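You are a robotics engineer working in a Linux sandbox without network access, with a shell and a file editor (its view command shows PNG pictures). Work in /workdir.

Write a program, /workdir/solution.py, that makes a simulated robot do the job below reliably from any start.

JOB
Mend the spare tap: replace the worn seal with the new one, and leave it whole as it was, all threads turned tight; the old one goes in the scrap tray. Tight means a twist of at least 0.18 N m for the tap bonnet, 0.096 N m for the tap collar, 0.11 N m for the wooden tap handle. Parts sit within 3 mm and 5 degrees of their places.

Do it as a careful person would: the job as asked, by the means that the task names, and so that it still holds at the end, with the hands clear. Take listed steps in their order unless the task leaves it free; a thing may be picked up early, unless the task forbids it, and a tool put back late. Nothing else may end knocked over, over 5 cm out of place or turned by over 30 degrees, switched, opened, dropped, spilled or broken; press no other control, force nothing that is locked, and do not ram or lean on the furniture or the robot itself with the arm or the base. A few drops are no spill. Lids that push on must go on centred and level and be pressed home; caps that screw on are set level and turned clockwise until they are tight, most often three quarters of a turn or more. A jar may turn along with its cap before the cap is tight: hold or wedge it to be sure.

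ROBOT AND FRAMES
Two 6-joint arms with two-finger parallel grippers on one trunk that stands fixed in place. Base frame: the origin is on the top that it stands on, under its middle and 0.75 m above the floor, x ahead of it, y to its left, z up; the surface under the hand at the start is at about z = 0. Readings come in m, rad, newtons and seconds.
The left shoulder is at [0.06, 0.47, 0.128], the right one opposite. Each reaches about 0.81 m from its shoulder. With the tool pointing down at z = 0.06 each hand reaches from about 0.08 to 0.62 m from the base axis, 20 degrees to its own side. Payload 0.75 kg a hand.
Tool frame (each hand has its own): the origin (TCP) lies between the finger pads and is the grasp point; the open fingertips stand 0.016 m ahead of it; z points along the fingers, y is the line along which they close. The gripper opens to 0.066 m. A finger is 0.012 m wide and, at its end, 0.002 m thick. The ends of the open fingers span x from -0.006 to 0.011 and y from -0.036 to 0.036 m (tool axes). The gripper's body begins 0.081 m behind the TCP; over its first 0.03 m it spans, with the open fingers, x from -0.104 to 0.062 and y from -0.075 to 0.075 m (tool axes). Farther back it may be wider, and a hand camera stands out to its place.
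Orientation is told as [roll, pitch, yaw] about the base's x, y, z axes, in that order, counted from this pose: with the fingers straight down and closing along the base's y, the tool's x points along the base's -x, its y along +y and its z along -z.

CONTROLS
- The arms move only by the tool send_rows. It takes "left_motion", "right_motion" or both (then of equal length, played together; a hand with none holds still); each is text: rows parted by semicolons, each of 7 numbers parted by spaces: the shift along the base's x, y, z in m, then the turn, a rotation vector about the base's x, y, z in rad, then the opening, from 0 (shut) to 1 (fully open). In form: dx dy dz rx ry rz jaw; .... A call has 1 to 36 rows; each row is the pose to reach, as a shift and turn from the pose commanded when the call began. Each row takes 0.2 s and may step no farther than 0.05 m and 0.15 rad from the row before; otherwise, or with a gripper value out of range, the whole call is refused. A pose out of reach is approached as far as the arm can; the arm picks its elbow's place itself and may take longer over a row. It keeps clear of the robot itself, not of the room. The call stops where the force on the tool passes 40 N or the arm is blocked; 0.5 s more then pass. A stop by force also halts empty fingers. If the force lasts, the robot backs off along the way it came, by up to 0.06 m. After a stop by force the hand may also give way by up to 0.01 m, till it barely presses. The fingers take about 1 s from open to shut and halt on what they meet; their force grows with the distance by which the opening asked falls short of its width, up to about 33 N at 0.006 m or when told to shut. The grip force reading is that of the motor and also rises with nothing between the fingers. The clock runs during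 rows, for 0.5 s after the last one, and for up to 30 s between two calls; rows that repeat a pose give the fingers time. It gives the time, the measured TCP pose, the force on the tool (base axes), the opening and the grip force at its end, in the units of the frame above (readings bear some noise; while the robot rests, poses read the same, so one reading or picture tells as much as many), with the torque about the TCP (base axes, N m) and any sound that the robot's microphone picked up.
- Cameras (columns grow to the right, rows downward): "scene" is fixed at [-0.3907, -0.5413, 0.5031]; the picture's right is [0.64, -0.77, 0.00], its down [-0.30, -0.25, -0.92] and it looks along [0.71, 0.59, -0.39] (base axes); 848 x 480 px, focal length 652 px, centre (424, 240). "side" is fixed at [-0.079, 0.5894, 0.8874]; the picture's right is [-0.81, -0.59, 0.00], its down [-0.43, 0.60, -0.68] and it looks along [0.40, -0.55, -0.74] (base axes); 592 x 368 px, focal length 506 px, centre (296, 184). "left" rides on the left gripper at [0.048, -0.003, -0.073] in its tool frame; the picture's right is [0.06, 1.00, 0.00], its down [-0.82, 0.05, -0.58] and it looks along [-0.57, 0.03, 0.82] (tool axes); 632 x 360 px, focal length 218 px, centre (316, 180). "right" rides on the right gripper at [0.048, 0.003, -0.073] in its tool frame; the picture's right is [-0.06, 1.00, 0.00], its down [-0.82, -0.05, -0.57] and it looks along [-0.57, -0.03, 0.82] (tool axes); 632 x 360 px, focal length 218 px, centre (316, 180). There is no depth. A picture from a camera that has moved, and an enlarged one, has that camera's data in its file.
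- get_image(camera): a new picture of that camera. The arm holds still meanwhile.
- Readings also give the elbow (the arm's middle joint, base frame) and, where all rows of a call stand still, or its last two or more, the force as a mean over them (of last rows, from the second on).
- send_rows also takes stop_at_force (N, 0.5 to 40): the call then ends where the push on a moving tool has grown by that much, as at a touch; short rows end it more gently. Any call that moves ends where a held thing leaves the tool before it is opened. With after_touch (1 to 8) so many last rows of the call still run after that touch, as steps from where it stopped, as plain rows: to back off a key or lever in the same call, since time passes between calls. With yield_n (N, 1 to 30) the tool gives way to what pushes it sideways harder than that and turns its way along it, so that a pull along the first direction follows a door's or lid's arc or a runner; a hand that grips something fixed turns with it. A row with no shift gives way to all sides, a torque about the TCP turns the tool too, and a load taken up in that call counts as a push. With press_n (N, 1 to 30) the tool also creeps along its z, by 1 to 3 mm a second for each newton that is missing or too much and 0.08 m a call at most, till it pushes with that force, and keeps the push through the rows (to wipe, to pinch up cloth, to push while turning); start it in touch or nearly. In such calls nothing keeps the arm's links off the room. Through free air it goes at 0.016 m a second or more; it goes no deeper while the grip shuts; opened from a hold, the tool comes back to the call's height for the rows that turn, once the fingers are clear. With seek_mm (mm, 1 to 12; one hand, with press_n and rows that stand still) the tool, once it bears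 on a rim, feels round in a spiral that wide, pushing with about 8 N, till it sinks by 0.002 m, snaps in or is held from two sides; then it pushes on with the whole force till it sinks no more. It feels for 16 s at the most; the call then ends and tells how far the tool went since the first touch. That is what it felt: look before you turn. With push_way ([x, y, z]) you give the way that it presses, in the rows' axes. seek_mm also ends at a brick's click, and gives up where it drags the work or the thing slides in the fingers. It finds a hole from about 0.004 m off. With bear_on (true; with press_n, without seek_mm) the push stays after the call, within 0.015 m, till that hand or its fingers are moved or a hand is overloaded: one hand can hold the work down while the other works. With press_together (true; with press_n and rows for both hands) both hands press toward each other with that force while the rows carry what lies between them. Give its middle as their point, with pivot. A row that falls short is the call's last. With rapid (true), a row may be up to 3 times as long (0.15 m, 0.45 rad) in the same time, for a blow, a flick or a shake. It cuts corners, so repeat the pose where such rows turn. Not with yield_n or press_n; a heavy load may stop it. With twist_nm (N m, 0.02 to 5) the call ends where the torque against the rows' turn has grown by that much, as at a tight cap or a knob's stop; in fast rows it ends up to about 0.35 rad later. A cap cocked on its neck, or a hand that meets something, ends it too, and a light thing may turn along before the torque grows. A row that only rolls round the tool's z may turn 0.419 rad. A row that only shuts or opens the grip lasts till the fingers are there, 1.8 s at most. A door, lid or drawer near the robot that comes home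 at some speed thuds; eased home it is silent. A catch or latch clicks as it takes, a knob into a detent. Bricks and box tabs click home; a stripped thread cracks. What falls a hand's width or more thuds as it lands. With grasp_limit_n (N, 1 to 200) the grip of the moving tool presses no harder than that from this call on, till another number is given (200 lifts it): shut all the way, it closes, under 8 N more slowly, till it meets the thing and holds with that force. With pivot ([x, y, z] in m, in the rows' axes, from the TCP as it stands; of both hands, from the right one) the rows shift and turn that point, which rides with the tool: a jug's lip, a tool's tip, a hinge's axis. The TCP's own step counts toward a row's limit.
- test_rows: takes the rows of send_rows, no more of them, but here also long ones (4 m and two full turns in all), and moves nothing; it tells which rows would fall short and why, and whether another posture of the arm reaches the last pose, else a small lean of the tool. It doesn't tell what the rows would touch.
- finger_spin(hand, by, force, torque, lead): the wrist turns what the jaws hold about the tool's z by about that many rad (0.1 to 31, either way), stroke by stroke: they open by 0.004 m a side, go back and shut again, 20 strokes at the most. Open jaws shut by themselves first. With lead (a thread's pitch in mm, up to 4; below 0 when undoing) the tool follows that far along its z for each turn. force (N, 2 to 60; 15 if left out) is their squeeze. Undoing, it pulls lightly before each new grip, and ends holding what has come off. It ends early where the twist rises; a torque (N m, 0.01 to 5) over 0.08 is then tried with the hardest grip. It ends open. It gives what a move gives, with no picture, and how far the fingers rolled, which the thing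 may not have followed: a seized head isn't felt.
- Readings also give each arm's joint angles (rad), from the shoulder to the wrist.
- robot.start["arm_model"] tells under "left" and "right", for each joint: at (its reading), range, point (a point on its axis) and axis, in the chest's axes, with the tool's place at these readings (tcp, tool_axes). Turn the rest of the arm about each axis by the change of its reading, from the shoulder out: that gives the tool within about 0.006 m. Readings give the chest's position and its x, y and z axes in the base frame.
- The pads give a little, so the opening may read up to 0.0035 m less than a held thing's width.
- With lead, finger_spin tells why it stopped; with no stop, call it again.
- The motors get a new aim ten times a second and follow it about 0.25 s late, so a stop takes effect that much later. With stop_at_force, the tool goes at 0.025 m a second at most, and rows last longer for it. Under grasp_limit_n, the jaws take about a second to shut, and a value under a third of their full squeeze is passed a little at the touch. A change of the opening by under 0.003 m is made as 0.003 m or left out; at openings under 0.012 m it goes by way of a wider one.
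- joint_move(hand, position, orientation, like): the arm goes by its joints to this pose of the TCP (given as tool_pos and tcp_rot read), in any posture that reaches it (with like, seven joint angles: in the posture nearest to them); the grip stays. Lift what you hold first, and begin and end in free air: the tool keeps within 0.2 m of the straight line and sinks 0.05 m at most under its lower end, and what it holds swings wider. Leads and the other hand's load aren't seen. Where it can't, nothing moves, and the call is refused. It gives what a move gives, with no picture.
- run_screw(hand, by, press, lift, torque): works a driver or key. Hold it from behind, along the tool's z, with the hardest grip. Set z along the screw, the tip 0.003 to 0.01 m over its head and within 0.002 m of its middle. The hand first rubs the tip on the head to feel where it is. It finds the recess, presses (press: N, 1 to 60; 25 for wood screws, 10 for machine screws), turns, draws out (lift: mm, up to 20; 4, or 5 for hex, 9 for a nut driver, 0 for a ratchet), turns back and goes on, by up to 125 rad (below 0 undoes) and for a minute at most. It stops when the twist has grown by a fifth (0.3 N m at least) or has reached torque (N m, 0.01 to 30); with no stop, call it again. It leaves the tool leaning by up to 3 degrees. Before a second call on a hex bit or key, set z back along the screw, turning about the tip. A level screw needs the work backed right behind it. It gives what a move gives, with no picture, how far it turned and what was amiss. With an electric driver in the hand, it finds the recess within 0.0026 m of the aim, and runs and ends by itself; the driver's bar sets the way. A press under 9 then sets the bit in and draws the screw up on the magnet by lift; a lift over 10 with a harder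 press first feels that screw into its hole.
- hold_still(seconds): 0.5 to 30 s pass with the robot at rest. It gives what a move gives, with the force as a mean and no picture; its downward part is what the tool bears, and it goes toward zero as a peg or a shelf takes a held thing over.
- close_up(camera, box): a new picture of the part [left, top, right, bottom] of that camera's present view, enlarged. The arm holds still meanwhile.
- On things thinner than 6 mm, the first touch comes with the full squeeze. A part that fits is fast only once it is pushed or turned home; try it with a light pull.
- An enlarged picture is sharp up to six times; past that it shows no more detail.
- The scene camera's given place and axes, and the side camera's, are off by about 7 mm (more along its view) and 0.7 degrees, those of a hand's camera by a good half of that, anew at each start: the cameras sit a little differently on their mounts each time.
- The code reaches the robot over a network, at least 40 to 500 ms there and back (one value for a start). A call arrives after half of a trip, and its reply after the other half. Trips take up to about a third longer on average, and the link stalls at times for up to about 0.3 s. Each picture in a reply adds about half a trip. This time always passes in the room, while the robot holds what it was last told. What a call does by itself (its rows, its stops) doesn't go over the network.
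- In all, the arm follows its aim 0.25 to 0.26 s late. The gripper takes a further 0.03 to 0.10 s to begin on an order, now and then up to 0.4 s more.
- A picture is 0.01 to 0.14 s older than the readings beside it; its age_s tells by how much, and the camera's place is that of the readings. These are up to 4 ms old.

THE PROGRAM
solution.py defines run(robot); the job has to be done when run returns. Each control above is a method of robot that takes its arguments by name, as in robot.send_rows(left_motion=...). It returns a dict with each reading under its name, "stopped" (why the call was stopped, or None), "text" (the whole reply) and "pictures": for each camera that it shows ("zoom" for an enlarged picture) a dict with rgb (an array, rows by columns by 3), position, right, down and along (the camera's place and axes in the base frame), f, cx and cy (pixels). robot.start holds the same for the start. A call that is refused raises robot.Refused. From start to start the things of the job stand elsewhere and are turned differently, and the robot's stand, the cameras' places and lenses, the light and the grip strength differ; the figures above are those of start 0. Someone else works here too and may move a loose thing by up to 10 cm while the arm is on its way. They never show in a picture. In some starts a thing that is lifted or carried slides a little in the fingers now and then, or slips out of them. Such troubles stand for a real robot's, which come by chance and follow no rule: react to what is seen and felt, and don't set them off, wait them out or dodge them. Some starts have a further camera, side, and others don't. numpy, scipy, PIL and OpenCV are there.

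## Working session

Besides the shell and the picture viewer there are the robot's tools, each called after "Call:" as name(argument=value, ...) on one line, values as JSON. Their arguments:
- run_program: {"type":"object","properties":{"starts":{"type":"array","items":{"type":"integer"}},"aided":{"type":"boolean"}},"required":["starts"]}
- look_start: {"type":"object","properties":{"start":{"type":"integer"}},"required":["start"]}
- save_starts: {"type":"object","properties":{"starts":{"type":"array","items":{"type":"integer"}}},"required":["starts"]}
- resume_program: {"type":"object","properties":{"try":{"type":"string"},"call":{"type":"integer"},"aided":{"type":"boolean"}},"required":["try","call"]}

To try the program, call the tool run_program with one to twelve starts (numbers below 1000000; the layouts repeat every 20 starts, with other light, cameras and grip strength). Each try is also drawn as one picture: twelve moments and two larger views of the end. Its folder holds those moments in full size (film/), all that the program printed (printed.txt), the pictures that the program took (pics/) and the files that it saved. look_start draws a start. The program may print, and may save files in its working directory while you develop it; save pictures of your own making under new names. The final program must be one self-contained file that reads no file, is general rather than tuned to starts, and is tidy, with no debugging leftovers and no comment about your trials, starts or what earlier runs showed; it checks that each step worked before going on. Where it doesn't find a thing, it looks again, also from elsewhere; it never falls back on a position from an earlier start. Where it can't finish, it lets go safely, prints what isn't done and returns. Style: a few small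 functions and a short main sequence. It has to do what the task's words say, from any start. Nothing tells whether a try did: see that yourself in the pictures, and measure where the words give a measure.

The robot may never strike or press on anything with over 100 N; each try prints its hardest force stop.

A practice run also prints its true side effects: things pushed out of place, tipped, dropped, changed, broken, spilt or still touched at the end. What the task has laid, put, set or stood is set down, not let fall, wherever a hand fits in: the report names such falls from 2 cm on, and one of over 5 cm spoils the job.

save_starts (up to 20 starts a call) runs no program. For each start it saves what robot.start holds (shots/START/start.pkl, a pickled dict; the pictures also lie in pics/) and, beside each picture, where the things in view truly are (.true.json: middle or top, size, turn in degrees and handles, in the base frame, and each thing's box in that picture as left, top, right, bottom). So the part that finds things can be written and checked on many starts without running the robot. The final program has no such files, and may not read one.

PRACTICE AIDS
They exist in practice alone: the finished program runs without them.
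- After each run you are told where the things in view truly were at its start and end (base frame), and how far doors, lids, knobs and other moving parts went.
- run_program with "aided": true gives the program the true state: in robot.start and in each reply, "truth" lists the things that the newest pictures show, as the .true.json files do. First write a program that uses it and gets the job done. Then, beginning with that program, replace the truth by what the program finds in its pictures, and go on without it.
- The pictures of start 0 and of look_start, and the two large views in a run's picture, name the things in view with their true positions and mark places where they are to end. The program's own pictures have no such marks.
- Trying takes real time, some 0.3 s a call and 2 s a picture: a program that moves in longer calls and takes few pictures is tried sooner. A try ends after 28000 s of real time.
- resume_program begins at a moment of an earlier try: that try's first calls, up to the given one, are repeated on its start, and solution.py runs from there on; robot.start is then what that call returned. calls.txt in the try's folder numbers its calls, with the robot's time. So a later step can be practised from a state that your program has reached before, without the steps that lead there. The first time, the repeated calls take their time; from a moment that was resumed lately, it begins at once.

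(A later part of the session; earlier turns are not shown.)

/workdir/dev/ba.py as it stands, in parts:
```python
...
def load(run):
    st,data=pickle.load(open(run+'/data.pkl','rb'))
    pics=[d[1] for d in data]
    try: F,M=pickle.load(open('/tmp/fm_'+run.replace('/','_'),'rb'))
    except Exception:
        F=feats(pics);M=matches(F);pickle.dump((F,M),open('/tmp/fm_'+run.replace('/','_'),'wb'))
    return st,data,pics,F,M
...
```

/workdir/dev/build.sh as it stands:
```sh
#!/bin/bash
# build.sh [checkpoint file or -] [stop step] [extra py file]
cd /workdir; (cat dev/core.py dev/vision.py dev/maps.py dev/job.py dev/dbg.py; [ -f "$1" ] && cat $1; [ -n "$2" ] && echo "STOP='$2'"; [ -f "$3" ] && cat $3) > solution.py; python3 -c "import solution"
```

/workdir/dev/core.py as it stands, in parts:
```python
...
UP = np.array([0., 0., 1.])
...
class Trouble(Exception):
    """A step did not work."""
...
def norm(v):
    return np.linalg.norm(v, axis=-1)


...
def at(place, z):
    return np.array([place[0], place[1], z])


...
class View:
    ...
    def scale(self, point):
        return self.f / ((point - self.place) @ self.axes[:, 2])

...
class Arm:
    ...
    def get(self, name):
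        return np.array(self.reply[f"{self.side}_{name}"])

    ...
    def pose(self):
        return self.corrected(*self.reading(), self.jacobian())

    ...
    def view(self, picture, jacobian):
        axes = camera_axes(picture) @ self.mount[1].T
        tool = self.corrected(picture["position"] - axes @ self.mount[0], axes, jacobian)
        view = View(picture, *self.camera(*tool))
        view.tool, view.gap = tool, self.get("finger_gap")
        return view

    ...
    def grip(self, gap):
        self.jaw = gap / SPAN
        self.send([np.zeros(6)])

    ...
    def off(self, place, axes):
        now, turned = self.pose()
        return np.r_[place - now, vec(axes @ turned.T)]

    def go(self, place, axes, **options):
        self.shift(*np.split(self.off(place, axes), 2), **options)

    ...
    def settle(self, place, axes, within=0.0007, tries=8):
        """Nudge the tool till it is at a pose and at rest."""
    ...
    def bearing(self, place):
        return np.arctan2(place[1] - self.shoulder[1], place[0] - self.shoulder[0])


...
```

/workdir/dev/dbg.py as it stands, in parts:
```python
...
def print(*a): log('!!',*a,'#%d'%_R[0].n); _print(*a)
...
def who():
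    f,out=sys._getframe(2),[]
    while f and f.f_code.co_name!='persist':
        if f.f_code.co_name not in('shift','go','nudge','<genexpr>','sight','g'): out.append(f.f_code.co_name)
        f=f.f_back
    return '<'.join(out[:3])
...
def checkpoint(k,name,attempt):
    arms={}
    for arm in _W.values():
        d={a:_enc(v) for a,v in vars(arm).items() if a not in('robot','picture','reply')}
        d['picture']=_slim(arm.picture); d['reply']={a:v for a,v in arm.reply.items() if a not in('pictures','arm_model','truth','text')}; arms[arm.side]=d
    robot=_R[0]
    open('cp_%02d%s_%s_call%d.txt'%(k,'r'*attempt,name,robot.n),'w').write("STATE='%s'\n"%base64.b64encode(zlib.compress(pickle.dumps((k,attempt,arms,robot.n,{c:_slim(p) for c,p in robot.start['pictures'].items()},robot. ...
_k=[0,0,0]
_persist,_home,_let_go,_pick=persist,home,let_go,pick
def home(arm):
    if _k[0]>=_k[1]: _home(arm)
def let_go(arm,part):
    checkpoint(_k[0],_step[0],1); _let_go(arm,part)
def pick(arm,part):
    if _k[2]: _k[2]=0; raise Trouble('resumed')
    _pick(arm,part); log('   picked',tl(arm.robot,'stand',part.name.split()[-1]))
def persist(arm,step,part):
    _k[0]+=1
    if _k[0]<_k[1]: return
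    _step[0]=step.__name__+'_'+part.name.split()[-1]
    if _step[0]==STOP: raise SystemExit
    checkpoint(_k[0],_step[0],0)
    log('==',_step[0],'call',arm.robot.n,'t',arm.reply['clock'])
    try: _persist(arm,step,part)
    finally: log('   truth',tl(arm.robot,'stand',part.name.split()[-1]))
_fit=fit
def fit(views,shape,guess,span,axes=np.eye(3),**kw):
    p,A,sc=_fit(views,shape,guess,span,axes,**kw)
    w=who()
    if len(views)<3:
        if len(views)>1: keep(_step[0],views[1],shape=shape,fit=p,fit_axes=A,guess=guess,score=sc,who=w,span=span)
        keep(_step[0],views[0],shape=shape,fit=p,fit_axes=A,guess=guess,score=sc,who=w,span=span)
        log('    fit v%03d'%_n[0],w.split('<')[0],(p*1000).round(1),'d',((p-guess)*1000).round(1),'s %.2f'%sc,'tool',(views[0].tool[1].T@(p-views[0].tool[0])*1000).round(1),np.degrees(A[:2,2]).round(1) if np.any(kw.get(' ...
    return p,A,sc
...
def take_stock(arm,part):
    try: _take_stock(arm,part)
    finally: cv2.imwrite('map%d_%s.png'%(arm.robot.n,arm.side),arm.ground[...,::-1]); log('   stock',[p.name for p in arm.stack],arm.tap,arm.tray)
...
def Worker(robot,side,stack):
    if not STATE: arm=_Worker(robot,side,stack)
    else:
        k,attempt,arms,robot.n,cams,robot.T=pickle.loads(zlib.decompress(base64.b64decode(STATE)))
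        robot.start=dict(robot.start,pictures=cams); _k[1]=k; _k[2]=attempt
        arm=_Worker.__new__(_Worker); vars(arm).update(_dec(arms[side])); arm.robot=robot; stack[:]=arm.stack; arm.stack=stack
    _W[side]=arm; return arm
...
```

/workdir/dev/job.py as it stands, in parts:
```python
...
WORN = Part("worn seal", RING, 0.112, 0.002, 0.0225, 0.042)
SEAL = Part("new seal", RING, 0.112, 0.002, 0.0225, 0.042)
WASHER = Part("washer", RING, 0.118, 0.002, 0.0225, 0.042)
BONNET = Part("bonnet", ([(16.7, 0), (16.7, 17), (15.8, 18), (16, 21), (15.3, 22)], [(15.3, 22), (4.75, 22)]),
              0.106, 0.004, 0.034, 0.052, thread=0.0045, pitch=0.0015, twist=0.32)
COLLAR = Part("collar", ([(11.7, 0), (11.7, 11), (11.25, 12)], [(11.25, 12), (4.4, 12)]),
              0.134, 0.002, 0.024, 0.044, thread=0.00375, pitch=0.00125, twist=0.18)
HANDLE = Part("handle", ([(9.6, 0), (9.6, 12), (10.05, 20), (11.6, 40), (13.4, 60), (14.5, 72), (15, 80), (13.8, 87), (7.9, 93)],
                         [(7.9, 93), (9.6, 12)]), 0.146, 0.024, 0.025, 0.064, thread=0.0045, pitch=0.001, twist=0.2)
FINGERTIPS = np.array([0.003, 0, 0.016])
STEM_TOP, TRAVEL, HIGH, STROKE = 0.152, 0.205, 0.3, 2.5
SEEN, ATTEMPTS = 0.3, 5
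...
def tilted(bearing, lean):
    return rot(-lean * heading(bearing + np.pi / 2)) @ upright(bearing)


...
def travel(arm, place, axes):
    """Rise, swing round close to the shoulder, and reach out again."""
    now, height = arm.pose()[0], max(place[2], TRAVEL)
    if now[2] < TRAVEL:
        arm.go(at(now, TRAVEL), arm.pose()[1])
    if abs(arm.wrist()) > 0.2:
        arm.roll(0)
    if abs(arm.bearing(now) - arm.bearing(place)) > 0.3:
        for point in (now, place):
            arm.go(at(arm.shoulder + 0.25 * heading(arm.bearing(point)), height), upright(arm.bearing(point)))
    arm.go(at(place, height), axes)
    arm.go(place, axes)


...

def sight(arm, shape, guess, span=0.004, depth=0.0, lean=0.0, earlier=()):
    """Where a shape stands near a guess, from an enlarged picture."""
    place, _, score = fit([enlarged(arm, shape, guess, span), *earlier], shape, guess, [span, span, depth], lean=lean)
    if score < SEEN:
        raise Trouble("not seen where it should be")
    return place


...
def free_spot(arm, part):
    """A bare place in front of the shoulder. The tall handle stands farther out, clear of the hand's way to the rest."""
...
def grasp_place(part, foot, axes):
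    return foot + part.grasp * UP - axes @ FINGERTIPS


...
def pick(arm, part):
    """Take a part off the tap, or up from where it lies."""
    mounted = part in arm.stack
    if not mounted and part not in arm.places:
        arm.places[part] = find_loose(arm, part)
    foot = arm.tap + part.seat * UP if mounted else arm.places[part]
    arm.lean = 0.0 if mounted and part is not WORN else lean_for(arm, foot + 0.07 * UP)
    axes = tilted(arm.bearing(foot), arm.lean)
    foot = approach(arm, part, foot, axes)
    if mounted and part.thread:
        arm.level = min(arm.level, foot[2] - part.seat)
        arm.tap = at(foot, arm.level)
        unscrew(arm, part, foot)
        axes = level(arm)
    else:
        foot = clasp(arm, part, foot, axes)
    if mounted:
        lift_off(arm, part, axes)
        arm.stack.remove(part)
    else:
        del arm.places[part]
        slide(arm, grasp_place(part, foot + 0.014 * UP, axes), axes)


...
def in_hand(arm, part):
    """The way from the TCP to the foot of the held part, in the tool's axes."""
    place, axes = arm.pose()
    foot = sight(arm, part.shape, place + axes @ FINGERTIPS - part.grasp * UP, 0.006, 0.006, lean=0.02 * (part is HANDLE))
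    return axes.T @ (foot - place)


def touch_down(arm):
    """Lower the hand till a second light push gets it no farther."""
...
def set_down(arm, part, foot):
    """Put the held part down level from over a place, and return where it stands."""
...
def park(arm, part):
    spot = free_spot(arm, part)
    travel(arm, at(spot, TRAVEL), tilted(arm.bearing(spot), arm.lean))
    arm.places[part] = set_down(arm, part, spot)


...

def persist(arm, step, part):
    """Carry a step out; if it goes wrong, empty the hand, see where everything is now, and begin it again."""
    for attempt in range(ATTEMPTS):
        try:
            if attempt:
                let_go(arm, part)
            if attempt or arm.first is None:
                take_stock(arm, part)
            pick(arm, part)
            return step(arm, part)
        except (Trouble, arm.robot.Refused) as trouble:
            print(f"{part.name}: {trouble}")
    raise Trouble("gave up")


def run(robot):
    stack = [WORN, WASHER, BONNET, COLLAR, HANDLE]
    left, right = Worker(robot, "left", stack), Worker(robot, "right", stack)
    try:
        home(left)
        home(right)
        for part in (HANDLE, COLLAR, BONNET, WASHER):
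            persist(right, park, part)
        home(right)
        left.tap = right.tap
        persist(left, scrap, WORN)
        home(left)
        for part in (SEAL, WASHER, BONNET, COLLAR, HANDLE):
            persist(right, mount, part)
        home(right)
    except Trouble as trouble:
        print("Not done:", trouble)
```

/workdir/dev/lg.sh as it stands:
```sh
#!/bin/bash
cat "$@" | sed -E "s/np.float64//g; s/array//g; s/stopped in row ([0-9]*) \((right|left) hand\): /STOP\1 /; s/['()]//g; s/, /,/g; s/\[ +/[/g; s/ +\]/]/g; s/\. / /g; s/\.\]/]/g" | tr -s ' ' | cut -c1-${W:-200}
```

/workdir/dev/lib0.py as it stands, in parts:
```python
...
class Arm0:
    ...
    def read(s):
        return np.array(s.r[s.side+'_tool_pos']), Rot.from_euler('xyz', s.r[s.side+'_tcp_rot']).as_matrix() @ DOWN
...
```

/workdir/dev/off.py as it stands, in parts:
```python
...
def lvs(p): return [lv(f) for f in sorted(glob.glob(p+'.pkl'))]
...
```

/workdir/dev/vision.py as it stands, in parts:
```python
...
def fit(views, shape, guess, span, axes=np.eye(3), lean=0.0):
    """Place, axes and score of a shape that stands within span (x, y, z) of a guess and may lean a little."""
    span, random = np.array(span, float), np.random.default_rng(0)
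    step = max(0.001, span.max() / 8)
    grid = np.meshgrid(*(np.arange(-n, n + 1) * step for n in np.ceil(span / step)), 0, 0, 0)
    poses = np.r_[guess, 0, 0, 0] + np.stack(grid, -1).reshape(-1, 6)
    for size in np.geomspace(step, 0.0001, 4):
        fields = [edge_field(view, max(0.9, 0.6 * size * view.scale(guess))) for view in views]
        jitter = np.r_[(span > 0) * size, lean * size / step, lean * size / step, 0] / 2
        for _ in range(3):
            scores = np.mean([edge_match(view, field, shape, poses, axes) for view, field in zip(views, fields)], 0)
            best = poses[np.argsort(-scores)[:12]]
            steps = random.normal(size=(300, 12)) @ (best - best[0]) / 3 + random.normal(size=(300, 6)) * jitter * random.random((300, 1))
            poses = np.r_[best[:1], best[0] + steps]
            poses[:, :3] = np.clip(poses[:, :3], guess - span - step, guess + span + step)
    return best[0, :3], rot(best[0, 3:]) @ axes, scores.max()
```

```bash
cd /workdir; awk '/^== scrap/,/^== mount_seal/' runs/025_start11/log.txt | grep -v sweep | W=175 dev/lg.sh | tail -62
```

```text
 roll<travel<approach #377 p [258.1 42 311.3] t [-24.3 -35.8] gap 42.1 F [-2.3 1.7 -1.3] T -0.1 q6 -0.59 
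 travel<approach<pick #378 p [193.4 -125.3 202.7] t [5.2 -34.2] gap 42.1 F [-0.3 5.2 -0.5] T 0.02 q6 -0.20 
 travel<approach<pick #379 p [194.7 -126.9 202.6] t [5.6 -34.5] gap 42.1 F [-0.3 3.3 0.3] T 0.01 q6 -0.18 
 fit v052 approach [148.6 -140.9 3.1] d [0.1 -1 -0.4] s 0.42 tool [115 -50.5 162] 
 fit v053 approach [148.5 -140.9 114.8] d [-0 0 -0.3] s 0.54 tool [47 -49.2 73.4] 
 approach<pick<pick #383 p [146.2 -135.6 183.9] t [4.9 -34.5] gap 42.1 F [-0.3 -1.4 0.7] T -0.03 q6 -0.07 
 fit v055 approach [148.6 -140.9 114.9] d [0.1 -0 0.1] s 0.51 tool [36.8 0.8 57] 
 settle<approach<pick #385 p [148.5 -134.3 184.7] t [5 -34.2] gap 42.1 F [-0.9 3.1 -0.7] T 0.0 q6 -0.06 
 approach<pick<pick #386 p [148.3 -134.1 142.8] t [5 -34.9] gap 42.1 F [0.2 -1.1 0.5] T -0.01 q6 -0.06 
 grip<clasp<pick #387 p [148.4 -134.3 141.4] t [5 -35.1] gap 32.1 F [0.8 -0.7 1.6] T -0.01 q6 -0.06 
 settle<centre<clasp #388 p [149.8 -133.9 133.1] t [5.3 -34.3] gap 32.1 F [0.8 1.3 0.2] T 0.01 q6 -0.06 
 settle<centre<clasp #389 p [148.2 -133.4 130.9] t [4.9 -34.3] gap 32.1 F [0.4 -1.6 0.5] T 0.01 q6 -0.07 
 fit v056 centre [148.4 -140.9 114.9] d [-0.2 -0 0] s 0.39 tool [3.5 -1.2 16.8] 
 grip<clasp<pick #391 p [146.7 -133.2 130.5] t [4.9 -34.1] gap 20.8 F [0.1 1 -0.1] T -0.04 q6 -0.06 
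 relax<clasp<pick #392 p [146.8 -133.3 130.6] t [4.9 -34.2] gap 20.8 F [-0.2 1.2 -0.5] T 0.0 q6 -0.06 
 slide<lift_off<pick #393 p [146.9 -133.3 131.5] t [4.9 -34.1] gap 20.8 F [-0.3 0.6 -2.2] T 0.01 q6 -0.06 
 slide<lift_off<pick #394 p [147.2 -133.2 133.1] t [4.9 -34.1] gap 20.8 F [-0.3 3 -3.8] T 0.0 q6 -0.07 
 slide<lift_off<pick #395 p [147.2 -133.4 133.4] t [5 -34] gap 20.8 F [0.3 -0.7 -3] T 0.02 q6 -0.05 
 slide<lift_off<pick #396 p [147.1 -133.4 133.9] t [5 -34] gap 20.8 F [-0.7 0.9 -3.2] T 0.01 q6 -0.05 
 slide<lift_off<pick #397 p [147.1 -133.3 134.3] t [4.8 -34.1] gap 20.8 F [-0.7 -0.3 -4.5] T 0.0 q6 -0.07 
 slide<lift_off<pick #398 p [147.4 -133.3 137.9] t [5.1 -34.2] gap 20.8 F [0.5 1.4 -4.7] T 0.01 q6 -0.06 
 slide<lift_off<pick #399 p [147.1 -133.6 140.2] t [5.2 -34] gap 20.8 F [-0.6 2.4 -5.5] T 0.0 q6 -0.05 
 slide<lift_off<pick #400 p [147.2 -133.2 142.5] t [4.9 -34.4] gap 20.8 F [0.1 -2.5 -4.1] T 0.0 q6 -0.07 
 slide<lift_off<pick #401 p [147.2 -133.2 144.7] t [5 -34.3] gap 20.8 F [-0.8 3.3 -4.8] T 0.03 q6 -0.06 
 slide<lift_off<pick #402 p [147.1 -133 147] t [4.9 -34.3] gap 20.8 F [-0.1 3.8 -5.7] T 0.01 q6 -0.07 
 slide<lift_off<pick #403 p [147 -133.2 149.5] t [4.9 -34.2] gap 20.8 F [-0.9 3.1 -6.3] T -0.03 q6 -0.07 
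 slide<lift_off<pick #404 p [147.2 -133.4 151.6] t [5 -34.2] gap 20.8 F [0 2.3 -6.2] T 0.0 q6 -0.07 
 slide<lift_off<pick #405 p [147.3 -133.3 154.9] t [5.2 -34.1] gap 20.8 F [-0.6 3.8 -6.5] T -0.01 q6 -0.05 
 slide<lift_off<pick #406 p [147.5 -133.3 156.8] t [5.1 -34.1] gap 20.8 F [0.1 1 -6.2] T -0.02 q6 -0.05 
 slide<lift_off<pick #407 p [147.1 -134.5 162] t [4.9 -34.8] gap 20.8 F [-0.2 1.3 -5.8] T 0.02 q6 -0.07 
 slide<lift_off<pick #408 p [147.8 -136.9 179.2] t [4.9 -35.6] gap 20.8 F [0.1 -1.2 -1.6] T -0.02 q6 -0.07 
 slide<lift_off<pick #409 p [148.2 -134.6 178.8] t [5.3 -35] gap 20.8 F [0.9 -0.4 -2.2] T 0.01 q6 -0.06 
 slide<lift_off<pick #410 p [147.1 -133.3 179.9] t [5.1 -34.6] gap 20.8 F [-0.4 4.2 -0.8] T -0.03 q6 -0.06 
 slide<lift_off<pick #411 p [147 -132.5 179.4] t [5 -34.4] gap 20.8 F [-1.1 3.3 -1.7] T 0.0 q6 -0.06 
 slide<lift_off<pick #412 p [146.8 -132.7 179.5] t [5 -34.4] gap 20.8 F [-0.3 1.5 1] T 0.0 q6 -0.06 
 slide<lift_off<pick #413 p [146.9 -133.9 179.6] t [5.1 -34.7] gap 20.8 F [0.2 1.5 1] T 0.06 q6 -0.06 
 slide<lift_off<pick #414 p [146.2 -133.8 178.1] t [5 -34.5] gap 20.8 F [1.3 0 1.9] T -0.02 q6 -0.06 
 slide<lift_off<pick #415 p [146.5 -133.1 175.6] t [5 -34.2] gap 20.8 F [-0.9 2.6 -0.2] T 0.02 q6 -0.06 
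 picked stand [149,-143,76] -93.0/0 new [161,-322,27] -63.0/0 worn [149,-144,161] -82.0/1
 travel<check_tray<scrap #416 p [145.7 -132.1 194.3] t [4.7 -33.3] gap 20.8 F [-0.1 2.6 -0.7] T 0.02 q6 -0.06 
 travel<check_tray<scrap #417 p [97 220.8 221.1] t [0.5 -1] gap 20.8 F [-0.4 -2.9 0.9] T -0.01 q6 -0.05 
 travel<check_tray<scrap #418 p [194.4 264.4 209.3] t [0.3 -0.2] gap 20.8 F [0 0 0.8] T -0.01 q6 -0.06 
 travel<check_tray<scrap #419 p [245.8 188.4 200.1] t [-0.5 0.4] gap 20.8 F [-1.1 1.8 -2.2] T 0.0 q6 -0.06 
 travel<check_tray<scrap #420 p [248.6 184.5 205.6] t [0 -0.1] gap 20.8 F [-1.6 2.1 -1.6] T 0.02 q6 -0.06 
 set_down<scrap #422 p [242.3 186.3 60.2] t [17.9 -30.3] gap 20.8 F [1 0.1 1.3] T -0.02 q6 -0.38 
 fit v057 in_hand [247.5 178.3 44.3] d [1.5 -1.6 0.5] s 0.69 tool [1.8 0.4 18.1] 
 settle<set_down<scrap #424 p [241.2 191.9 32.2] t [18.2 -28.6] gap 20.8 F [1.6 -0.1 1.5] T -0.03 q6 -0.40 
 settle<set_down<scrap #425 p [242 192.4 32.9] t [19.2 -29.1] gap 20.8 F [0.3 -1 1.2] T 0.02 q6 -0.33 
 touch_down<set_down<scrap #426 p [242.3 191.6 24] t [19.6 -29.5] gap 20.8 F [0.2 -0.5 -0.2] T 0.04 q6 -0.17 STOP8 the force on the tool changed by as much
 touch_down<set_down<scrap #427 p [242.3 192.3 24] t [19.3 -29.3] gap 20.8 F [-0.6 -1.3 1.7] T 0.06 q6 -0.12 STOP4 the force on the tool changed by as much
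 grip<set_down<scrap #428 p [243.3 193.3 24.4] t [19.4 -29.3] gap 37.0 F [1 -1.4 -0.5] T 0.07 q6 -0.10 
 fit v058 set_down [244.3 182.6 6.1] d [-3.7 -2 -1.9] s 0.67 tool [3.6 -5.5 19.8] 
 grip<set_down<scrap #430 p [243.5 193.8 24.4] t [19.4 -29.2] gap 41.8 F [1.4 -1.4 -0.9] T 0.01 q6 -0.10 
 travel<check_tray<scrap #431 p [242.1 198.9 35.8] t [18.9 -28.5] gap 41.8 F [0.6 -0.7 -2.9] T 0.0 q6 -0.14 left hand out of reach,approached as far as the arm can: ro
 travel<check_tray<scrap #432 p [250.1 185 212] t [2.3 0.3] gap 41.8 F [-1.1 1.9 -0.2] T -0.01 q6 -0.03 
 travel<check_tray<scrap #433 p [244.9 180.4 209.8] t [0.1 -0.3] gap 41.8 F [-0.3 0.5 0.2] T 0.01 q6 -0.06 
 truth stand [149,-143,76] -93.0/0 new [161,-322,27] -63.0/0 worn [247,180,7] -55.0/0
 travel<home<home #435 p [195 257.2 313.8] t [-0.9 1.3] gap 41.8 F [-0.3 -0.7 -1.4] T 0.02 q6 -0.05 
 travel<home<home #436 p [299.4 467.3 324.1] t [0.6 -0.1] gap 41.8 F [-2.1 0.5 -2.5] T 0.02 q6 -0.07 
 travel<home<home #437 p [286.5 470.4 320.6] t [0.5 0.1] gap 41.8 F [3.1 0.3 2.1] T -0.03 q6 -0.05 
 travel<home<home #438 p [279.5 470.5 320.4] t [0.1 -0.2] gap 41.8 F [1.9 0.5 1.4] T 0.01 q6 -0.07 
== mount_seal call 438 t 436.8
```

```bash
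cd /workdir; ls runs/025_start11/ | grep -v '^v' | head -30; ls runs/025_start11/film; python3 -c "
import pickle
s=pickle.load(open('shots/0/start.pkl','rb'))
import numpy as np
m=s['arm_model']['right']
for k in m: print(k, np.array(m[k]).round(3).tolist())
"
```

```text
calls.pkl
calls.txt
cp_01_park_handle_call7.txt
cp_02_park_collar_call130.txt
cp_03_park_bonnet_call204.txt
cp_04_park_washer_call293.txt
cp_05_scrap_seal_call343.txt
cp_06_mount_seal_call438.txt
film
film.png
log.txt
map375_left.png
map39_right.png
pics
printed.txt
solution.py
00_0s.png
01_23s.png
02_52s.png
03_89s.png
04_118s.png
05_147s.png
06_189s.png
07_238s.png
08_298s.png
09_412s.png
10_508s.png
11_600s.png
at [0.514, -0.063, 0.0, 1.486, -0.0, 1.734, 0.51]
range [[-3.054, 3.054], [-1.815, 1.222], [0.0, 0.0], [0.035, 3.107], [-3.054, 3.054], [-1.833, 2.199], [-3.054, 3.054]]
point [[0.06, -0.47, -0.048], [0.06, -0.47, 0.0], [0.06, -0.47, 0.0], [0.095, -0.45, 0.303], [0.268, -0.353, 0.333], [0.354, -0.304, 0.347], [0.352, -0.305, 0.243]]
axis [[0.0, 0.0, 1.0], [-0.492, 0.871, 0.0], [0.0, 0.0, 0.0], [-0.492, 0.871, 0.0], [0.861, 0.486, 0.147], [-0.492, 0.871, -0.0], [-0.014, -0.008, -1.0]]Traceback (most recent call last):
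  File "<string>", line 6, in <module>
    for k in m: print(k, np.array(m[k]).round(3).tolist())
                         ~~~~~~~~~~~~~~~~~~~~^^^
numpy._core._exceptions._UFuncOutputCastingError: Cannot cast ufunc 'multiply' output from dtype('float64') to dtype('bool') with casting rule 'same_kind'
```

```bash
cd /workdir; python3 - <<'E'
import re
p='dev/vision.py'; s=open(p).read()
s=s.replace('''    step = max(0.001, span.max() / 8)
    grid = np.meshgrid(*(np.arange(-n, n + 1) * step for n in np.ceil(span / step)), 0, 0, 0)
''','''    step, middle = max(0.001, span.max() / 18), guess + np.mean(shape[0], 0)[1] / 1000 * axes[:, 2]
    grid = np.meshgrid(*(np.linspace(-half, half, 2 * int(np.ceil(count)) + 1) for half, count in zip(span, span / step / [1, 1, 2])), 0, 0, 0)
''').replace("max(0.9, 0.6 * size * view.scale(guess))","max(0.9, 0.35 * size * view.scale(middle))")
open(p,'w').write(s)
p='dev/job.py'; s=open(p).read()
s=s.replace('''    place, axes = arm.pose()
    foot = sight(arm, part.shape, place + axes @ FINGERTIPS - part.grasp * UP, 0.006, 0.006, lean=0.02 * (part is HANDLE))
    return axes.T @ (foot - place)
''','''    place, axes = arm.pose()
    own = axes @ tilted(0, arm.lean).T
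    foot = sight(arm, part.shape, place + axes @ FINGERTIPS - part.grasp * own[:, 2], 0.006, 0.006, own, 0.02 * (part is HANDLE))
    return axes.T @ (foot - place)
''')
s=s.replace('''def sight(arm, shape, guess, span=0.004, depth=0.0, lean=0.0, earlier=()):''','''def sight(arm, shape, guess, span=0.004, depth=0.0, axes=np.eye(3), lean=0.0, earlier=()):''')
s=s.replace("shape, guess, [span, span, depth], lean=lean)","shape, guess, [span, span, depth], axes, lean)")
s=s.replace('''    axes = tilted(arm.bearing(foot), arm.lean)
    arm.go(grasp_place(part, foot + 0.04 * UP, axes), axes)
    held = in_hand(arm, part)
    arm.settle(foot + 0.012 * UP - axes @ held, axes, within=0.002)
    touch_down(arm)
    place, now = arm.pose()
    if place[2] + (now @ held)[2] > foot[2] + 0.008:
        raise Trouble("something lies where it was to go")
    arm.grip(part.width + 0.014)
    foot = sight(arm, part.shape, place + now @ held, 0.005, 0.002)
''','''    lean = arm.lean if part is HANDLE else 0.0
    axes, edge = tilted(arm.bearing(foot), lean), part.width / 2 * np.sin(arm.lean - lean) * UP
    travel(arm, grasp_place(part, foot + 0.04 * UP, axes), axes)
    held = in_hand(arm, part)
    arm.settle(foot + edge + 0.012 * UP - axes @ held, axes, within=0.002)
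    touch_down(arm)
    place, now = arm.pose()
    if (place + now @ held - edge - foot)[2] > 0.008:
        raise Trouble("something lies where it was to go")
    arm.grip(part.width + 0.014)
    foot = sight(arm, part.shape, place + now @ held - edge, 0.005 + edge[2], 0.002)
''')
s=s.replace('''    spot = free_spot(arm, part)
    travel(arm, at(spot, TRAVEL), tilted(arm.bearing(spot), arm.lean))
    arm.places[part] = set_down(arm, part, spot)
''','''    arm.places[part] = set_down(arm, part, free_spot(arm, part))
''')
s=s.replace('''    arm.go(at(place, height), axes)
    arm.go(place, axes)
''','''    for point in (at(place, height), place):
        if norm(arm.off(point, axes)) > 0.015:
            arm.go(point, axes)
''')
s=s[:s.index('def persist')]+'''def persist(arm, step, part):
    """Carry a step out; if it goes wrong, empty the hand, see where everything is now, and begin it again."""
    for attempt in range(ATTEMPTS):
        try:
            if attempt:
                let_go(arm, part)
            if attempt or arm.first is None:
                take_stock(arm, part)
            pick(arm, part)
            step(arm, part)
            return True
        except (Trouble, arm.robot.Refused) as trouble:
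            print(f"{part.name}: {trouble}")
    return False


def finish(arm, part):
    """Get an arm out of the way with an empty hand."""
    for _ in range(ATTEMPTS):
        try:
            return let_go(arm, part)
        except (Trouble, arm.robot.Refused) as trouble:
            print(f"{arm.side} arm: {trouble}")


def run(robot):
    stack = [WORN, WASHER, BONNET, COLLAR, HANDLE]
    left, right = Worker(robot, "left", stack), Worker(robot, "right", stack)
    steps = [(right, park, part) for part in (HANDLE, COLLAR, BONNET, WASHER)] + [(left, scrap, WORN)]
    steps += [(right, mount, part) for part in (SEAL, WASHER, BONNET, COLLAR, HANDLE)]
    finish(left, WORN)
    finish(right, HANDLE)
    while steps:
        arm, step, part = steps[0]
        left.tap = right.tap
        if not persist(arm, step, part):
            print("Not done:", "; ".join(f"{step.__name__} the {part.name}" for _, step, part in steps))
            return finish(arm, part)
        steps.pop(0)
        if not steps or steps[0][0] is not arm:
            finish(arm, part)
'''
open(p,'w').write(s)
p='dev/dbg.py'; s=open(p).read()
s=s.replace('''_persist,_home,_let_go,_pick=persist,home,let_go,pick
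def home(arm):
    if _k[0]>=_k[1]: _home(arm)
def let_go(arm,part):
    checkpoint(_k[0],_step[0],1); _let_go(arm,part)
''','''_persist,_finish,_let_go,_pick=persist,finish,let_go,pick
def finish(arm,part):
    if _k[0]>=_k[1]: _finish(arm,part)
def let_go(arm,part):
    if sys._getframe(1).f_code.co_name=='persist': checkpoint(_k[0],_step[0],1)
    _let_go(arm,part)
''').replace("if _k[0]<_k[1]: return\n","if _k[0]<_k[1]: return True\n").replace("try: _persist(arm,step,part)","try: return _persist(arm,step,part)")
s=s.replace("def fit(views,shape,guess,span,axes=np.eye(3),**kw):\n    p,A,sc=_fit(views,shape,guess,span,axes,**kw)","def fit(views,shape,guess,span,axes=np.eye(3),lean=0.0):\n    p,A,sc=_fit(views,shape,guess,span,axes,lean)").replace("np.any(kw.get('lean',0))","lean")
open(p,'w').write(s)
E
dev/build.sh -; python3 - <<'E'
exec(open('/workdir/dev/off.py').read())
for d in ('025_start14','025_start4'):
  for v in lvs('/workdir/runs/%s/v*'%d):
    if not v.who.startswith(('find','approach')) or v.span[0]==0.028:
        t=time.time(); p,_,s=fit([v],v.shape,v.guess,v.span)
        if norm(p-v.fit)>0.001 or s<v.score-0.04: print(v.name[-30:],v.who[:10],v.span[0],'%.2f'%v.score,((p-v.fit)*1000).round(1),'%.2f %.1fs'%(s,time.time()-t))
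E
```

```text
5_start14/v017_park_handle.pkl in_hand<se 0.006 0.73 [-3.6 -1.8  0.6] 0.54 0.2s
5_start14/v039_park_washer.pkl approach<p 0.028 0.55 [-4.6 -0.7  7.7] 0.66 0.4s
25_start14/v052_scrap_seal.pkl approach<p 0.028 0.23 [-24.5 -22.5 -10.6] 0.44 0.3s
25_start14/v059_scrap_seal.pkl approach<p 0.028 0.24 [-24.6 -21.8 -10. ] 0.43 0.4s
25_start14/v066_scrap_seal.pkl approach<p 0.028 0.22 [-25.1 -21.3 -10.9] 0.43 0.3s
25_start14/v073_scrap_seal.pkl approach<p 0.028 0.23 [-24.3 -21.5 -10.7] 0.43 0.3s
25_start14/v080_scrap_seal.pkl approach<p 0.028 0.22 [-25.1 -21.4 -10.4] 0.42 0.3s
25_start4/v018_park_handle.pkl in_hand<se 0.006 0.71 [-0.1 -1.   0.1] 0.57 0.1s
25_start4/v041_park_washer.pkl approach<p 0.028 0.54 [-4.1 -2.6  8.7] 0.66 0.4s
```

Call:
run_program(starts=[100,101,102,103,104,105,106,107,108,109,110,111], aided=true)

```text
start 100: the program ran to its end; ended at 523 s after 418 calls; force stops 4, the hardest at 52 N; side effects: none; picture: runs/026_start100/film.png
truly, at the start (base frame, m): spare tap stand middle [0.217, -0.089, 0.076], turned -87.0 degrees; new seal middle [0.195, -0.315, 0.027], turned -108.0 degrees; tap bonnet middle [0.217, -0.089, 0.117], turned -87.0 degrees; tap collar middle [0.217, -0.089, 0.14], turned -87.0 degrees; wooden tap handle middle [0.217, -0.089, 0.193], turned -87.0 degrees; tap scrap top [0.232, 0.118, 0.004], turned -73.0 degrees; spare tap leaflet middle [0.49, -0.146, 0.133], turned -100.0 degrees; seal board middle [0.195, -0.315, 0.017], turned -108.0 degrees
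truly, at the end (base frame, m): spare tap stand middle [0.217, -0.088, 0.076], turned -87.0 degrees; new seal middle [0.197, -0.315, 0.027], turned -110.0 degrees; tap bonnet middle [0.217, -0.088, 0.117], turned -87.0 degrees; tap collar middle [0.158, -0.256, 0.006], turned 176.0 degrees; wooden tap handle middle [0.489, -0.471, 0.047], turned -35.0 degrees; tap scrap top [0.232, 0.118, 0.004], turned -73.0 degrees; seal board middle [0.197, -0.315, 0.017], turned -110.0 degrees
collar: the held thing left the tool
collar: the force on the tool passed its limit at 44 N (the readings are from after the stop)
collar: the force on the tool passed its limit at 52 N (the readings are from after the stop)
collar: the force on the tool passed its limit at 42 N (the readings are from after the stop)
collar: the force on the tool passed its limit at 47 N (the readings are from after the stop)
Not done: park the collar; park the bonnet; park the washer; scrap the worn seal; mount the new seal; mount the washer; mount the bonnet; mount the collar; mount the handle

start 101: the program ran to its end; ended at 1231 s after 872 calls; force stops 0; side effects: none; picture: runs/026_start101/film.png
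truly, at the start (base frame, m): spare tap stand middle [0.236, -0.078, 0.076], turned -50.0 degrees; new seal middle [0.248, -0.35, 0.027], turned -119.0 degrees; tap bonnet middle [0.236, -0.078, 0.117], turned -50.0 degrees; tap collar middle [0.236, -0.078, 0.14], turned -50.0 degrees; wooden tap handle middle [0.236, -0.078, 0.193], turned -50.0 degrees; tap scrap top [0.31, 0.179, 0.004], turned -93.0 degrees; scrap tray middle [0.31, 0.179, 0.013], turned -93.0 degrees; seal board middle [0.248, -0.35, 0.017], turned -119.0 degrees; spare tap leaflet middle [0.596, -0.097, 0.133], turned -99.0 degrees
truly, at the end (base frame, m): spare tap stand middle [0.236, -0.078, 0.076], turned -49.0 degrees; new seal middle [0.237, -0.077, 0.115], turned 62.0 degrees; tap bonnet middle [0.236, -0.078, 0.117], turned 26.0 degrees; tap collar middle [0.236, -0.078, 0.14], turned 34.0 degrees; wooden tap handle middle [0.236, -0.078, 0.193], turned -133.0 degrees; worn seal middle [0.307, 0.178, 0.007], turned -8.0 degrees; tap scrap top [0.31, 0.179, 0.004], turned -93.0 degrees; seal board middle [0.248, -0.35, 0.017], turned -119.0 degrees; scrap tray middle [0.31, 0.179, 0.013], turned -93.0 degrees

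start 102: the program ran to its end; ended at 855 s after 750 calls; force stops 0; side effects: none; picture: runs/026_start102/film.png
truly, at the start (base frame, m): spare tap stand middle [0.267, -0.079, 0.076], turned -142.0 degrees; new seal middle [0.248, -0.35, 0.027], turned -85.0 degrees; tap bonnet middle [0.267, -0.079, 0.117], turned -142.0 degrees; tap collar middle [0.267, -0.079, 0.14], turned -142.0 degrees; wooden tap handle middle [0.267, -0.079, 0.193], turned -142.0 degrees; tap scrap top [0.336, 0.186, 0.004], turned -94.0 degrees; scrap tray middle [0.336, 0.186, 0.013], turned -94.0 degrees; seal board middle [0.248, -0.35, 0.017], turned -85.0 degrees; spare tap leaflet middle [0.595, -0.159, 0.133], turned -96.0 degrees
truly, at the end (base frame, m): spare tap stand middle [0.267, -0.079, 0.076], turned -142.0 degrees; new seal middle [0.248, -0.35, 0.027], turned -85.0 degrees; friction washer middle [0.331, -0.536, 0.003], turned 141.0 degrees; tap bonnet middle [0.233, -0.48, 0.011], turned 68.0 degrees; tap collar middle [0.304, -0.474, 0.006], turned 70.0 degrees; wooden tap handle middle [0.495, -0.474, 0.047], turned -78.0 degrees; worn seal middle [0.337, 0.185, 0.007], turned -118.0 degrees; tap scrap top [0.337, 0.186, 0.004], turned -94.0 degrees; seal board middle [0.248, -0.35, 0.017], turned -85.0 degrees; scrap tray middle [0.337, 0.186, 0.013], turned -94.0 degrees
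new seal: not found
new seal: not found
new seal: not found
new seal: not found
new seal: not found
Not done: mount the new seal; mount the washer; mount the bonnet; mount the collar; mount the handle

start 103: the program ran to its end; ended at 583 s after 391 calls; force stops 0; side effects: none; picture: runs/026_start103/film.png
truly, at the start (base frame, m): spare tap stand middle [0.187, -0.081, 0.076], turned -109.0 degrees; new seal middle [0.182, -0.358, 0.027], turned -108.0 degrees; tap bonnet middle [0.187, -0.081, 0.117], turned -109.0 degrees; tap collar middle [0.187, -0.081, 0.14], turned -109.0 degrees; wooden tap handle middle [0.187, -0.081, 0.193], turned -109.0 degrees; tap scrap top [0.211, 0.135, 0.004], turned -69.0 degrees; spare tap leaflet middle [0.497, -0.053, 0.133], turned -91.0 degrees; scrap tray middle [0.211, 0.135, 0.013], turned -69.0 degrees; seal board middle [0.182, -0.358, 0.017], turned -108.0 degrees
truly, at the end (base frame, m): spare tap stand middle [0.187, -0.081, 0.076], turned -109.0 degrees; new seal middle [0.182, -0.358, 0.027], turned -108.0 degrees; tap bonnet middle [0.187, -0.081, 0.117], turned -109.0 degrees; tap collar middle [0.187, -0.081, 0.14], turned -109.0 degrees; wooden tap handle middle [0.447, -0.478, 0.013], turned -86.0 degrees; tap scrap top [0.211, 0.135, 0.004], turned -69.0 degrees; seal board middle [0.182, -0.358, 0.017], turned -108.0 degrees
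handle: the held thing left the tool
handle: not found
handle: not found
handle: not found
handle: not found
Not done: park the handle; park the collar; park the bonnet; park the washer; scrap the worn seal; mount the new seal; mount the washer; mount the bonnet; mount the collar; mount the handle

start 104: the program ran to its end; ended at 1094 s after 872 calls; force stops 0; side effects: none; picture: runs/026_start104/film.png
truly, at the start (base frame, m): spare tap stand middle [0.166, -0.066, 0.076], turned -55.0 degrees; new seal middle [0.095, -0.314, 0.027], turned -102.0 degrees; tap bonnet middle [0.166, -0.066, 0.117], turned -55.0 degrees; tap collar middle [0.166, -0.066, 0.14], turned -55.0 degrees; wooden tap handle middle [0.166, -0.066, 0.193], turned -55.0 degrees; tap scrap top [0.131, 0.139, 0.004], turned -86.0 degrees; spare tap leaflet middle [0.393, -0.054, 0.133], turned -88.0 degrees; scrap tray middle [0.131, 0.139, 0.013], turned -86.0 degrees; seal board middle [0.095, -0.314, 0.017], turned -102.0 degrees
truly, at the end (base frame, m): spare tap stand middle [0.166, -0.067, 0.076], turned -55.0 degrees; new seal middle [0.166, -0.067, 0.115], turned 36.0 degrees; friction washer middle [0.166, -0.067, 0.121], turned 71.0 degrees; tap bonnet middle [0.166, -0.067, 0.117], turned -3.0 degrees; tap collar middle [0.166, -0.067, 0.14], turned 5.0 degrees; wooden tap handle middle [0.166, -0.067, 0.193], turned -148.0 degrees; worn seal middle [0.131, 0.14, 0.007], turned -54.0 degrees; tap scrap top [0.132, 0.138, 0.004], turned -86.0 degrees; seal board middle [0.095, -0.314, 0.017], turned -102.0 degrees

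start 105: the program ran to its end; ended at 1207 s after 889 calls; force stops 0; side effects: none; picture: runs/026_start105/film.png
truly, at the start (base frame, m): spare tap stand middle [0.201, -0.041, 0.076], turned -64.0 degrees; new seal middle [0.179, -0.232, 0.027], turned -56.0 degrees; tap bonnet middle [0.201, -0.041, 0.117], turned -64.0 degrees; tap collar middle [0.201, -0.041, 0.14], turned -64.0 degrees; wooden tap handle middle [0.201, -0.041, 0.193], turned -64.0 degrees; tap scrap top [0.227, 0.261, 0.004], turned -96.0 degrees; spare tap leaflet middle [0.494, 0.072, 0.133], turned -99.0 degrees; scrap tray middle [0.227, 0.261, 0.013], turned -96.0 degrees; seal board middle [0.179, -0.232, 0.017], turned -56.0 degrees
truly, at the end (base frame, m): spare tap stand middle [0.2, -0.041, 0.076], turned -64.0 degrees; new seal middle [0.2, -0.041, 0.115], turned 99.0 degrees; tap bonnet middle [0.2, -0.041, 0.117], turned -4.0 degrees; tap collar middle [0.2, -0.041, 0.14], turned 3.0 degrees; wooden tap handle middle [0.2, -0.041, 0.193], turned -153.0 degrees; worn seal middle [0.229, 0.257, 0.007], turned -44.0 degrees; tap scrap top [0.228, 0.26, 0.004], turned -96.0 degrees; scrap tray middle [0.228, 0.26, 0.013], turned -96.0 degrees; seal board middle [0.179, -0.232, 0.017], turned -56.0 degrees

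start 106: the program ran to its end; ended at 1094 s after 898 calls; force stops 0; side effects: none; picture: runs/026_start106/film.png
truly, at the start (base frame, m): spare tap stand middle [0.268, -0.088, 0.076], turned -127.0 degrees; new seal middle [0.2, -0.313, 0.027], turned -58.0 degrees; tap bonnet middle [0.268, -0.088, 0.117], turned -127.0 degrees; tap collar middle [0.268, -0.088, 0.14], turned -127.0 degrees; wooden tap handle middle [0.268, -0.088, 0.193], turned -127.0 degrees; tap scrap top [0.226, 0.129, 0.004], turned -117.0 degrees; scrap tray middle [0.226, 0.129, 0.013], turned -117.0 degrees; spare tap leaflet middle [0.495, -0.084, 0.133], turned -91.0 degrees; seal board middle [0.2, -0.313, 0.017], turned -58.0 degrees
truly, at the end (base frame, m): spare tap stand middle [0.267, -0.089, 0.076], turned -127.0 degrees; new seal middle [0.267, -0.088, 0.115], turned 100.0 degrees; friction washer middle [0.267, -0.088, 0.121], turned 21.0 degrees; tap bonnet middle [0.267, -0.089, 0.117], turned -56.0 degrees; tap collar middle [0.267, -0.089, 0.14], turned -58.0 degrees; wooden tap handle middle [0.267, -0.089, 0.193], turned 119.0 degrees; worn seal middle [0.223, 0.127, 0.007], turned -142.0 degrees; tap scrap top [0.226, 0.13, 0.004], turned -117.0 degrees; seal board middle [0.2, -0.313, 0.017], turned -58.0 degrees

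start 107: the program ran to its end; ended at 1099 s after 898 calls; force stops 0; side effects: none; picture: runs/026_start107/film.png
truly, at the start (base frame, m): spare tap stand middle [0.142, -0.001, 0.076], turned -90.0 degrees; new seal middle [0.134, -0.312, 0.027], turned -64.0 degrees; tap bonnet middle [0.142, -0.001, 0.117], turned -90.0 degrees; tap collar middle [0.142, -0.001, 0.14], turned -90.0 degrees; wooden tap handle middle [0.142, -0.001, 0.193], turned -90.0 degrees; tap scrap top [0.209, 0.236, 0.004], turned -99.0 degrees; spare tap leaflet middle [0.439, -0.124, 0.133], turned -101.0 degrees; scrap tray middle [0.209, 0.236, 0.013], turned -99.0 degrees; seal board middle [0.134, -0.312, 0.017], turned -64.0 degrees
truly, at the end (base frame, m): spare tap stand middle [0.142, -0.001, 0.076], turned -90.0 degrees; new seal middle [0.142, -0.001, 0.115], turned 95.0 degrees; tap bonnet middle [0.142, -0.001, 0.117], turned -33.0 degrees; tap collar middle [0.142, -0.001, 0.14], turned -25.0 degrees; wooden tap handle middle [0.142, -0.001, 0.193], turned 170.0 degrees; worn seal middle [0.207, 0.231, 0.007], turned -68.0 degrees; tap scrap top [0.208, 0.235, 0.004], turned -99.0 degrees; seal board middle [0.134, -0.311, 0.017], turned -64.0 degrees; scrap tray middle [0.208, 0.235, 0.013], turned -99.0 degrees

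start 108: the program ran to its end; ended at 1290 s after 899 calls; force stops 0; side effects: none; picture: runs/026_start108/film.png
truly, at the start (base frame, m): spare tap stand middle [0.213, -0.068, 0.076], turned -142.0 degrees; new seal middle [0.234, -0.266, 0.027], turned -61.0 degrees; tap bonnet middle [0.213, -0.068, 0.117], turned -142.0 degrees; tap collar middle [0.213, -0.068, 0.14], turned -142.0 degrees; wooden tap handle middle [0.213, -0.068, 0.193], turned -142.0 degrees; tap scrap top [0.29, 0.241, 0.004], turned -103.0 degrees; seal board middle [0.234, -0.266, 0.017], turned -61.0 degrees; spare tap leaflet middle [0.545, -0.105, 0.133], turned -78.0 degrees; scrap tray middle [0.29, 0.241, 0.013], turned -103.0 degrees
truly, at the end (base frame, m): spare tap stand middle [0.213, -0.068, 0.076], turned -142.0 degrees; tap bonnet middle [0.213, -0.068, 0.117], turned -75.0 degrees; tap collar middle [0.213, -0.068, 0.14], turned -66.0 degrees; wooden tap handle middle [0.213, -0.068, 0.193], turned 121.0 degrees; worn seal middle [0.286, 0.239, 0.007], turned -115.0 degrees; tap scrap top [0.29, 0.241, 0.004], turned -103.0 degrees; seal board middle [0.234, -0.267, 0.017], turned -61.0 degrees; scrap tray middle [0.29, 0.241, 0.013], turned -103.0 degrees

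start 109: the program ran to its end; ended at 862 s after 634 calls; force stops 0; side effects: none; picture: runs/026_start109/film.png
truly, at the start (base frame, m): spare tap stand middle [0.209, -0.052, 0.076], turned -114.0 degrees; new seal middle [0.245, -0.299, 0.027], turned -106.0 degrees; tap bonnet middle [0.209, -0.052, 0.117], turned -114.0 degrees; tap collar middle [0.209, -0.052, 0.14], turned -114.0 degrees; wooden tap handle middle [0.209, -0.052, 0.193], turned -114.0 degrees; tap scrap top [0.311, 0.204, 0.004], turned -110.0 degrees; scrap tray middle [0.311, 0.204, 0.013], turned -110.0 degrees; spare tap leaflet middle [0.542, -0.006, 0.133], turned -94.0 degrees; seal board middle [0.245, -0.299, 0.017], turned -106.0 degrees
truly, at the end (base frame, m): spare tap stand middle [0.209, -0.052, 0.076], turned -114.0 degrees; new seal middle [0.245, -0.299, 0.027], turned -106.0 degrees; friction washer middle [0.229, -0.419, 0.003], turned -174.0 degrees; tap bonnet middle [0.246, -0.52, 0.011], turned 93.0 degrees; tap collar middle [0.292, -0.468, 0.006], turned 105.0 degrees; wooden tap handle middle [0.481, -0.467, 0.047], turned -60.0 degrees; worn seal middle [0.335, -0.393, 0.003], turned -167.0 degrees; tap scrap top [0.311, 0.204, 0.004], turned -110.0 degrees; spare tap leaflet middle [0.542, -0.006, 0.133], turned -94.0 degrees; scrap tray middle [0.311, 0.204, 0.013], turned -110.0 degrees; seal board middle [0.245, -0.299, 0.017], turned -106.0 degrees
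washer: the held thing left the tool
washer: not found
washer: not found
worn seal: not found
worn seal: row 1 steps farther than a row can; nothing moved
worn seal: row 1 steps farther than a row can; nothing moved
worn seal: row 1 steps farther than a row can; nothing moved
worn seal: row 1 steps farther than a row can; nothing moved
Not done: scrap the worn seal; mount the new seal; mount the washer; mount the bonnet; mount the collar; mount the handle
left arm: row 1 steps farther than a row can; nothing moved
left arm: row 1 steps farther than a row can; nothing moved
left arm: row 1 steps farther than a row can; nothing moved
left arm: row 1 steps farther than a row can; nothing moved
left arm: row 1 steps farther than a row can; nothing moved

start 110: the program ran to its end; ended at 678 s after 567 calls; force stops 0; side effects: none; picture: runs/026_start110/film.png
truly, at the start (base frame, m): spare tap stand middle [0.303, -0.091, 0.076], turned -54.0 degrees; new seal middle [0.257, -0.341, 0.027], turned -95.0 degrees; tap bonnet middle [0.303, -0.091, 0.117], turned -54.0 degrees; tap collar middle [0.303, -0.091, 0.14], turned -54.0 degrees; wooden tap handle middle [0.303, -0.091, 0.193], turned -54.0 degrees; tap scrap top [0.354, 0.15, 0.004], turned -93.0 degrees; scrap tray middle [0.354, 0.15, 0.013], turned -93.0 degrees; seal board middle [0.257, -0.341, 0.017], turned -95.0 degrees; spare tap leaflet middle [0.598, -0.002, 0.133], turned -81.0 degrees
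truly, at the end (base frame, m): spare tap stand middle [0.303, -0.091, 0.076], turned -54.0 degrees; new seal middle [0.257, -0.341, 0.027], turned -95.0 degrees; friction washer middle [0.302, -0.091, 0.121], turned -51.0 degrees; tap bonnet middle [0.272, -0.531, 0.011], turned 56.0 degrees; tap collar middle [0.295, -0.464, 0.006], turned 178.0 degrees; wooden tap handle middle [0.477, -0.458, 0.047], turned 13.0 degrees; worn seal middle [0.303, -0.091, 0.115], turned -51.0 degrees; tap scrap top [0.354, 0.15, 0.004], turned -93.0 degrees; seal board middle [0.257, -0.341, 0.017], turned -95.0 degrees
washer: the fingers are empty
washer: the fingers are empty
washer: the fingers are empty
washer: the fingers are empty
washer: the fingers are empty
Not done: park the washer; scrap the worn seal; mount the new seal; mount the washer; mount the bonnet; mount the collar; mount the handle

start 111: the program ran to its end; ended at 1256 s after 870 calls; force stops 0; side effects: none; picture: runs/026_start111/film.png
truly, at the start (base frame, m): spare tap stand middle [0.149, -0.143, 0.076], turned -93.0 degrees; new seal middle [0.161, -0.322, 0.027], turned -63.0 degrees; tap bonnet middle [0.149, -0.143, 0.117], turned -93.0 degrees; tap collar middle [0.149, -0.143, 0.14], turned -93.0 degrees; wooden tap handle middle [0.149, -0.143, 0.193], turned -93.0 degrees; tap scrap top [0.248, 0.179, 0.004], turned -106.0 degrees; seal board middle [0.161, -0.322, 0.017], turned -63.0 degrees; spare tap leaflet middle [0.492, -0.091, 0.133], turned -83.0 degrees; scrap tray middle [0.248, 0.179, 0.013], turned -106.0 degrees
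truly, at the end (base frame, m): spare tap stand middle [0.149, -0.143, 0.076], turned -93.0 degrees; new seal middle [0.149, -0.143, 0.115], turned 104.0 degrees; tap bonnet middle [0.149, -0.143, 0.117], turned -107.0 degrees; tap collar middle [0.149, -0.143, 0.14], turned -29.0 degrees; wooden tap handle middle [0.149, -0.143, 0.193], turned 170.0 degrees; worn seal middle [0.244, 0.177, 0.007], turned -74.0 degrees; tap scrap top [0.248, 0.179, 0.004], turned -106.0 degrees; seal board middle [0.161, -0.322, 0.017], turned -63.0 degrees; scrap tray middle [0.248, 0.179, 0.013], turned -106.0 degrees
```

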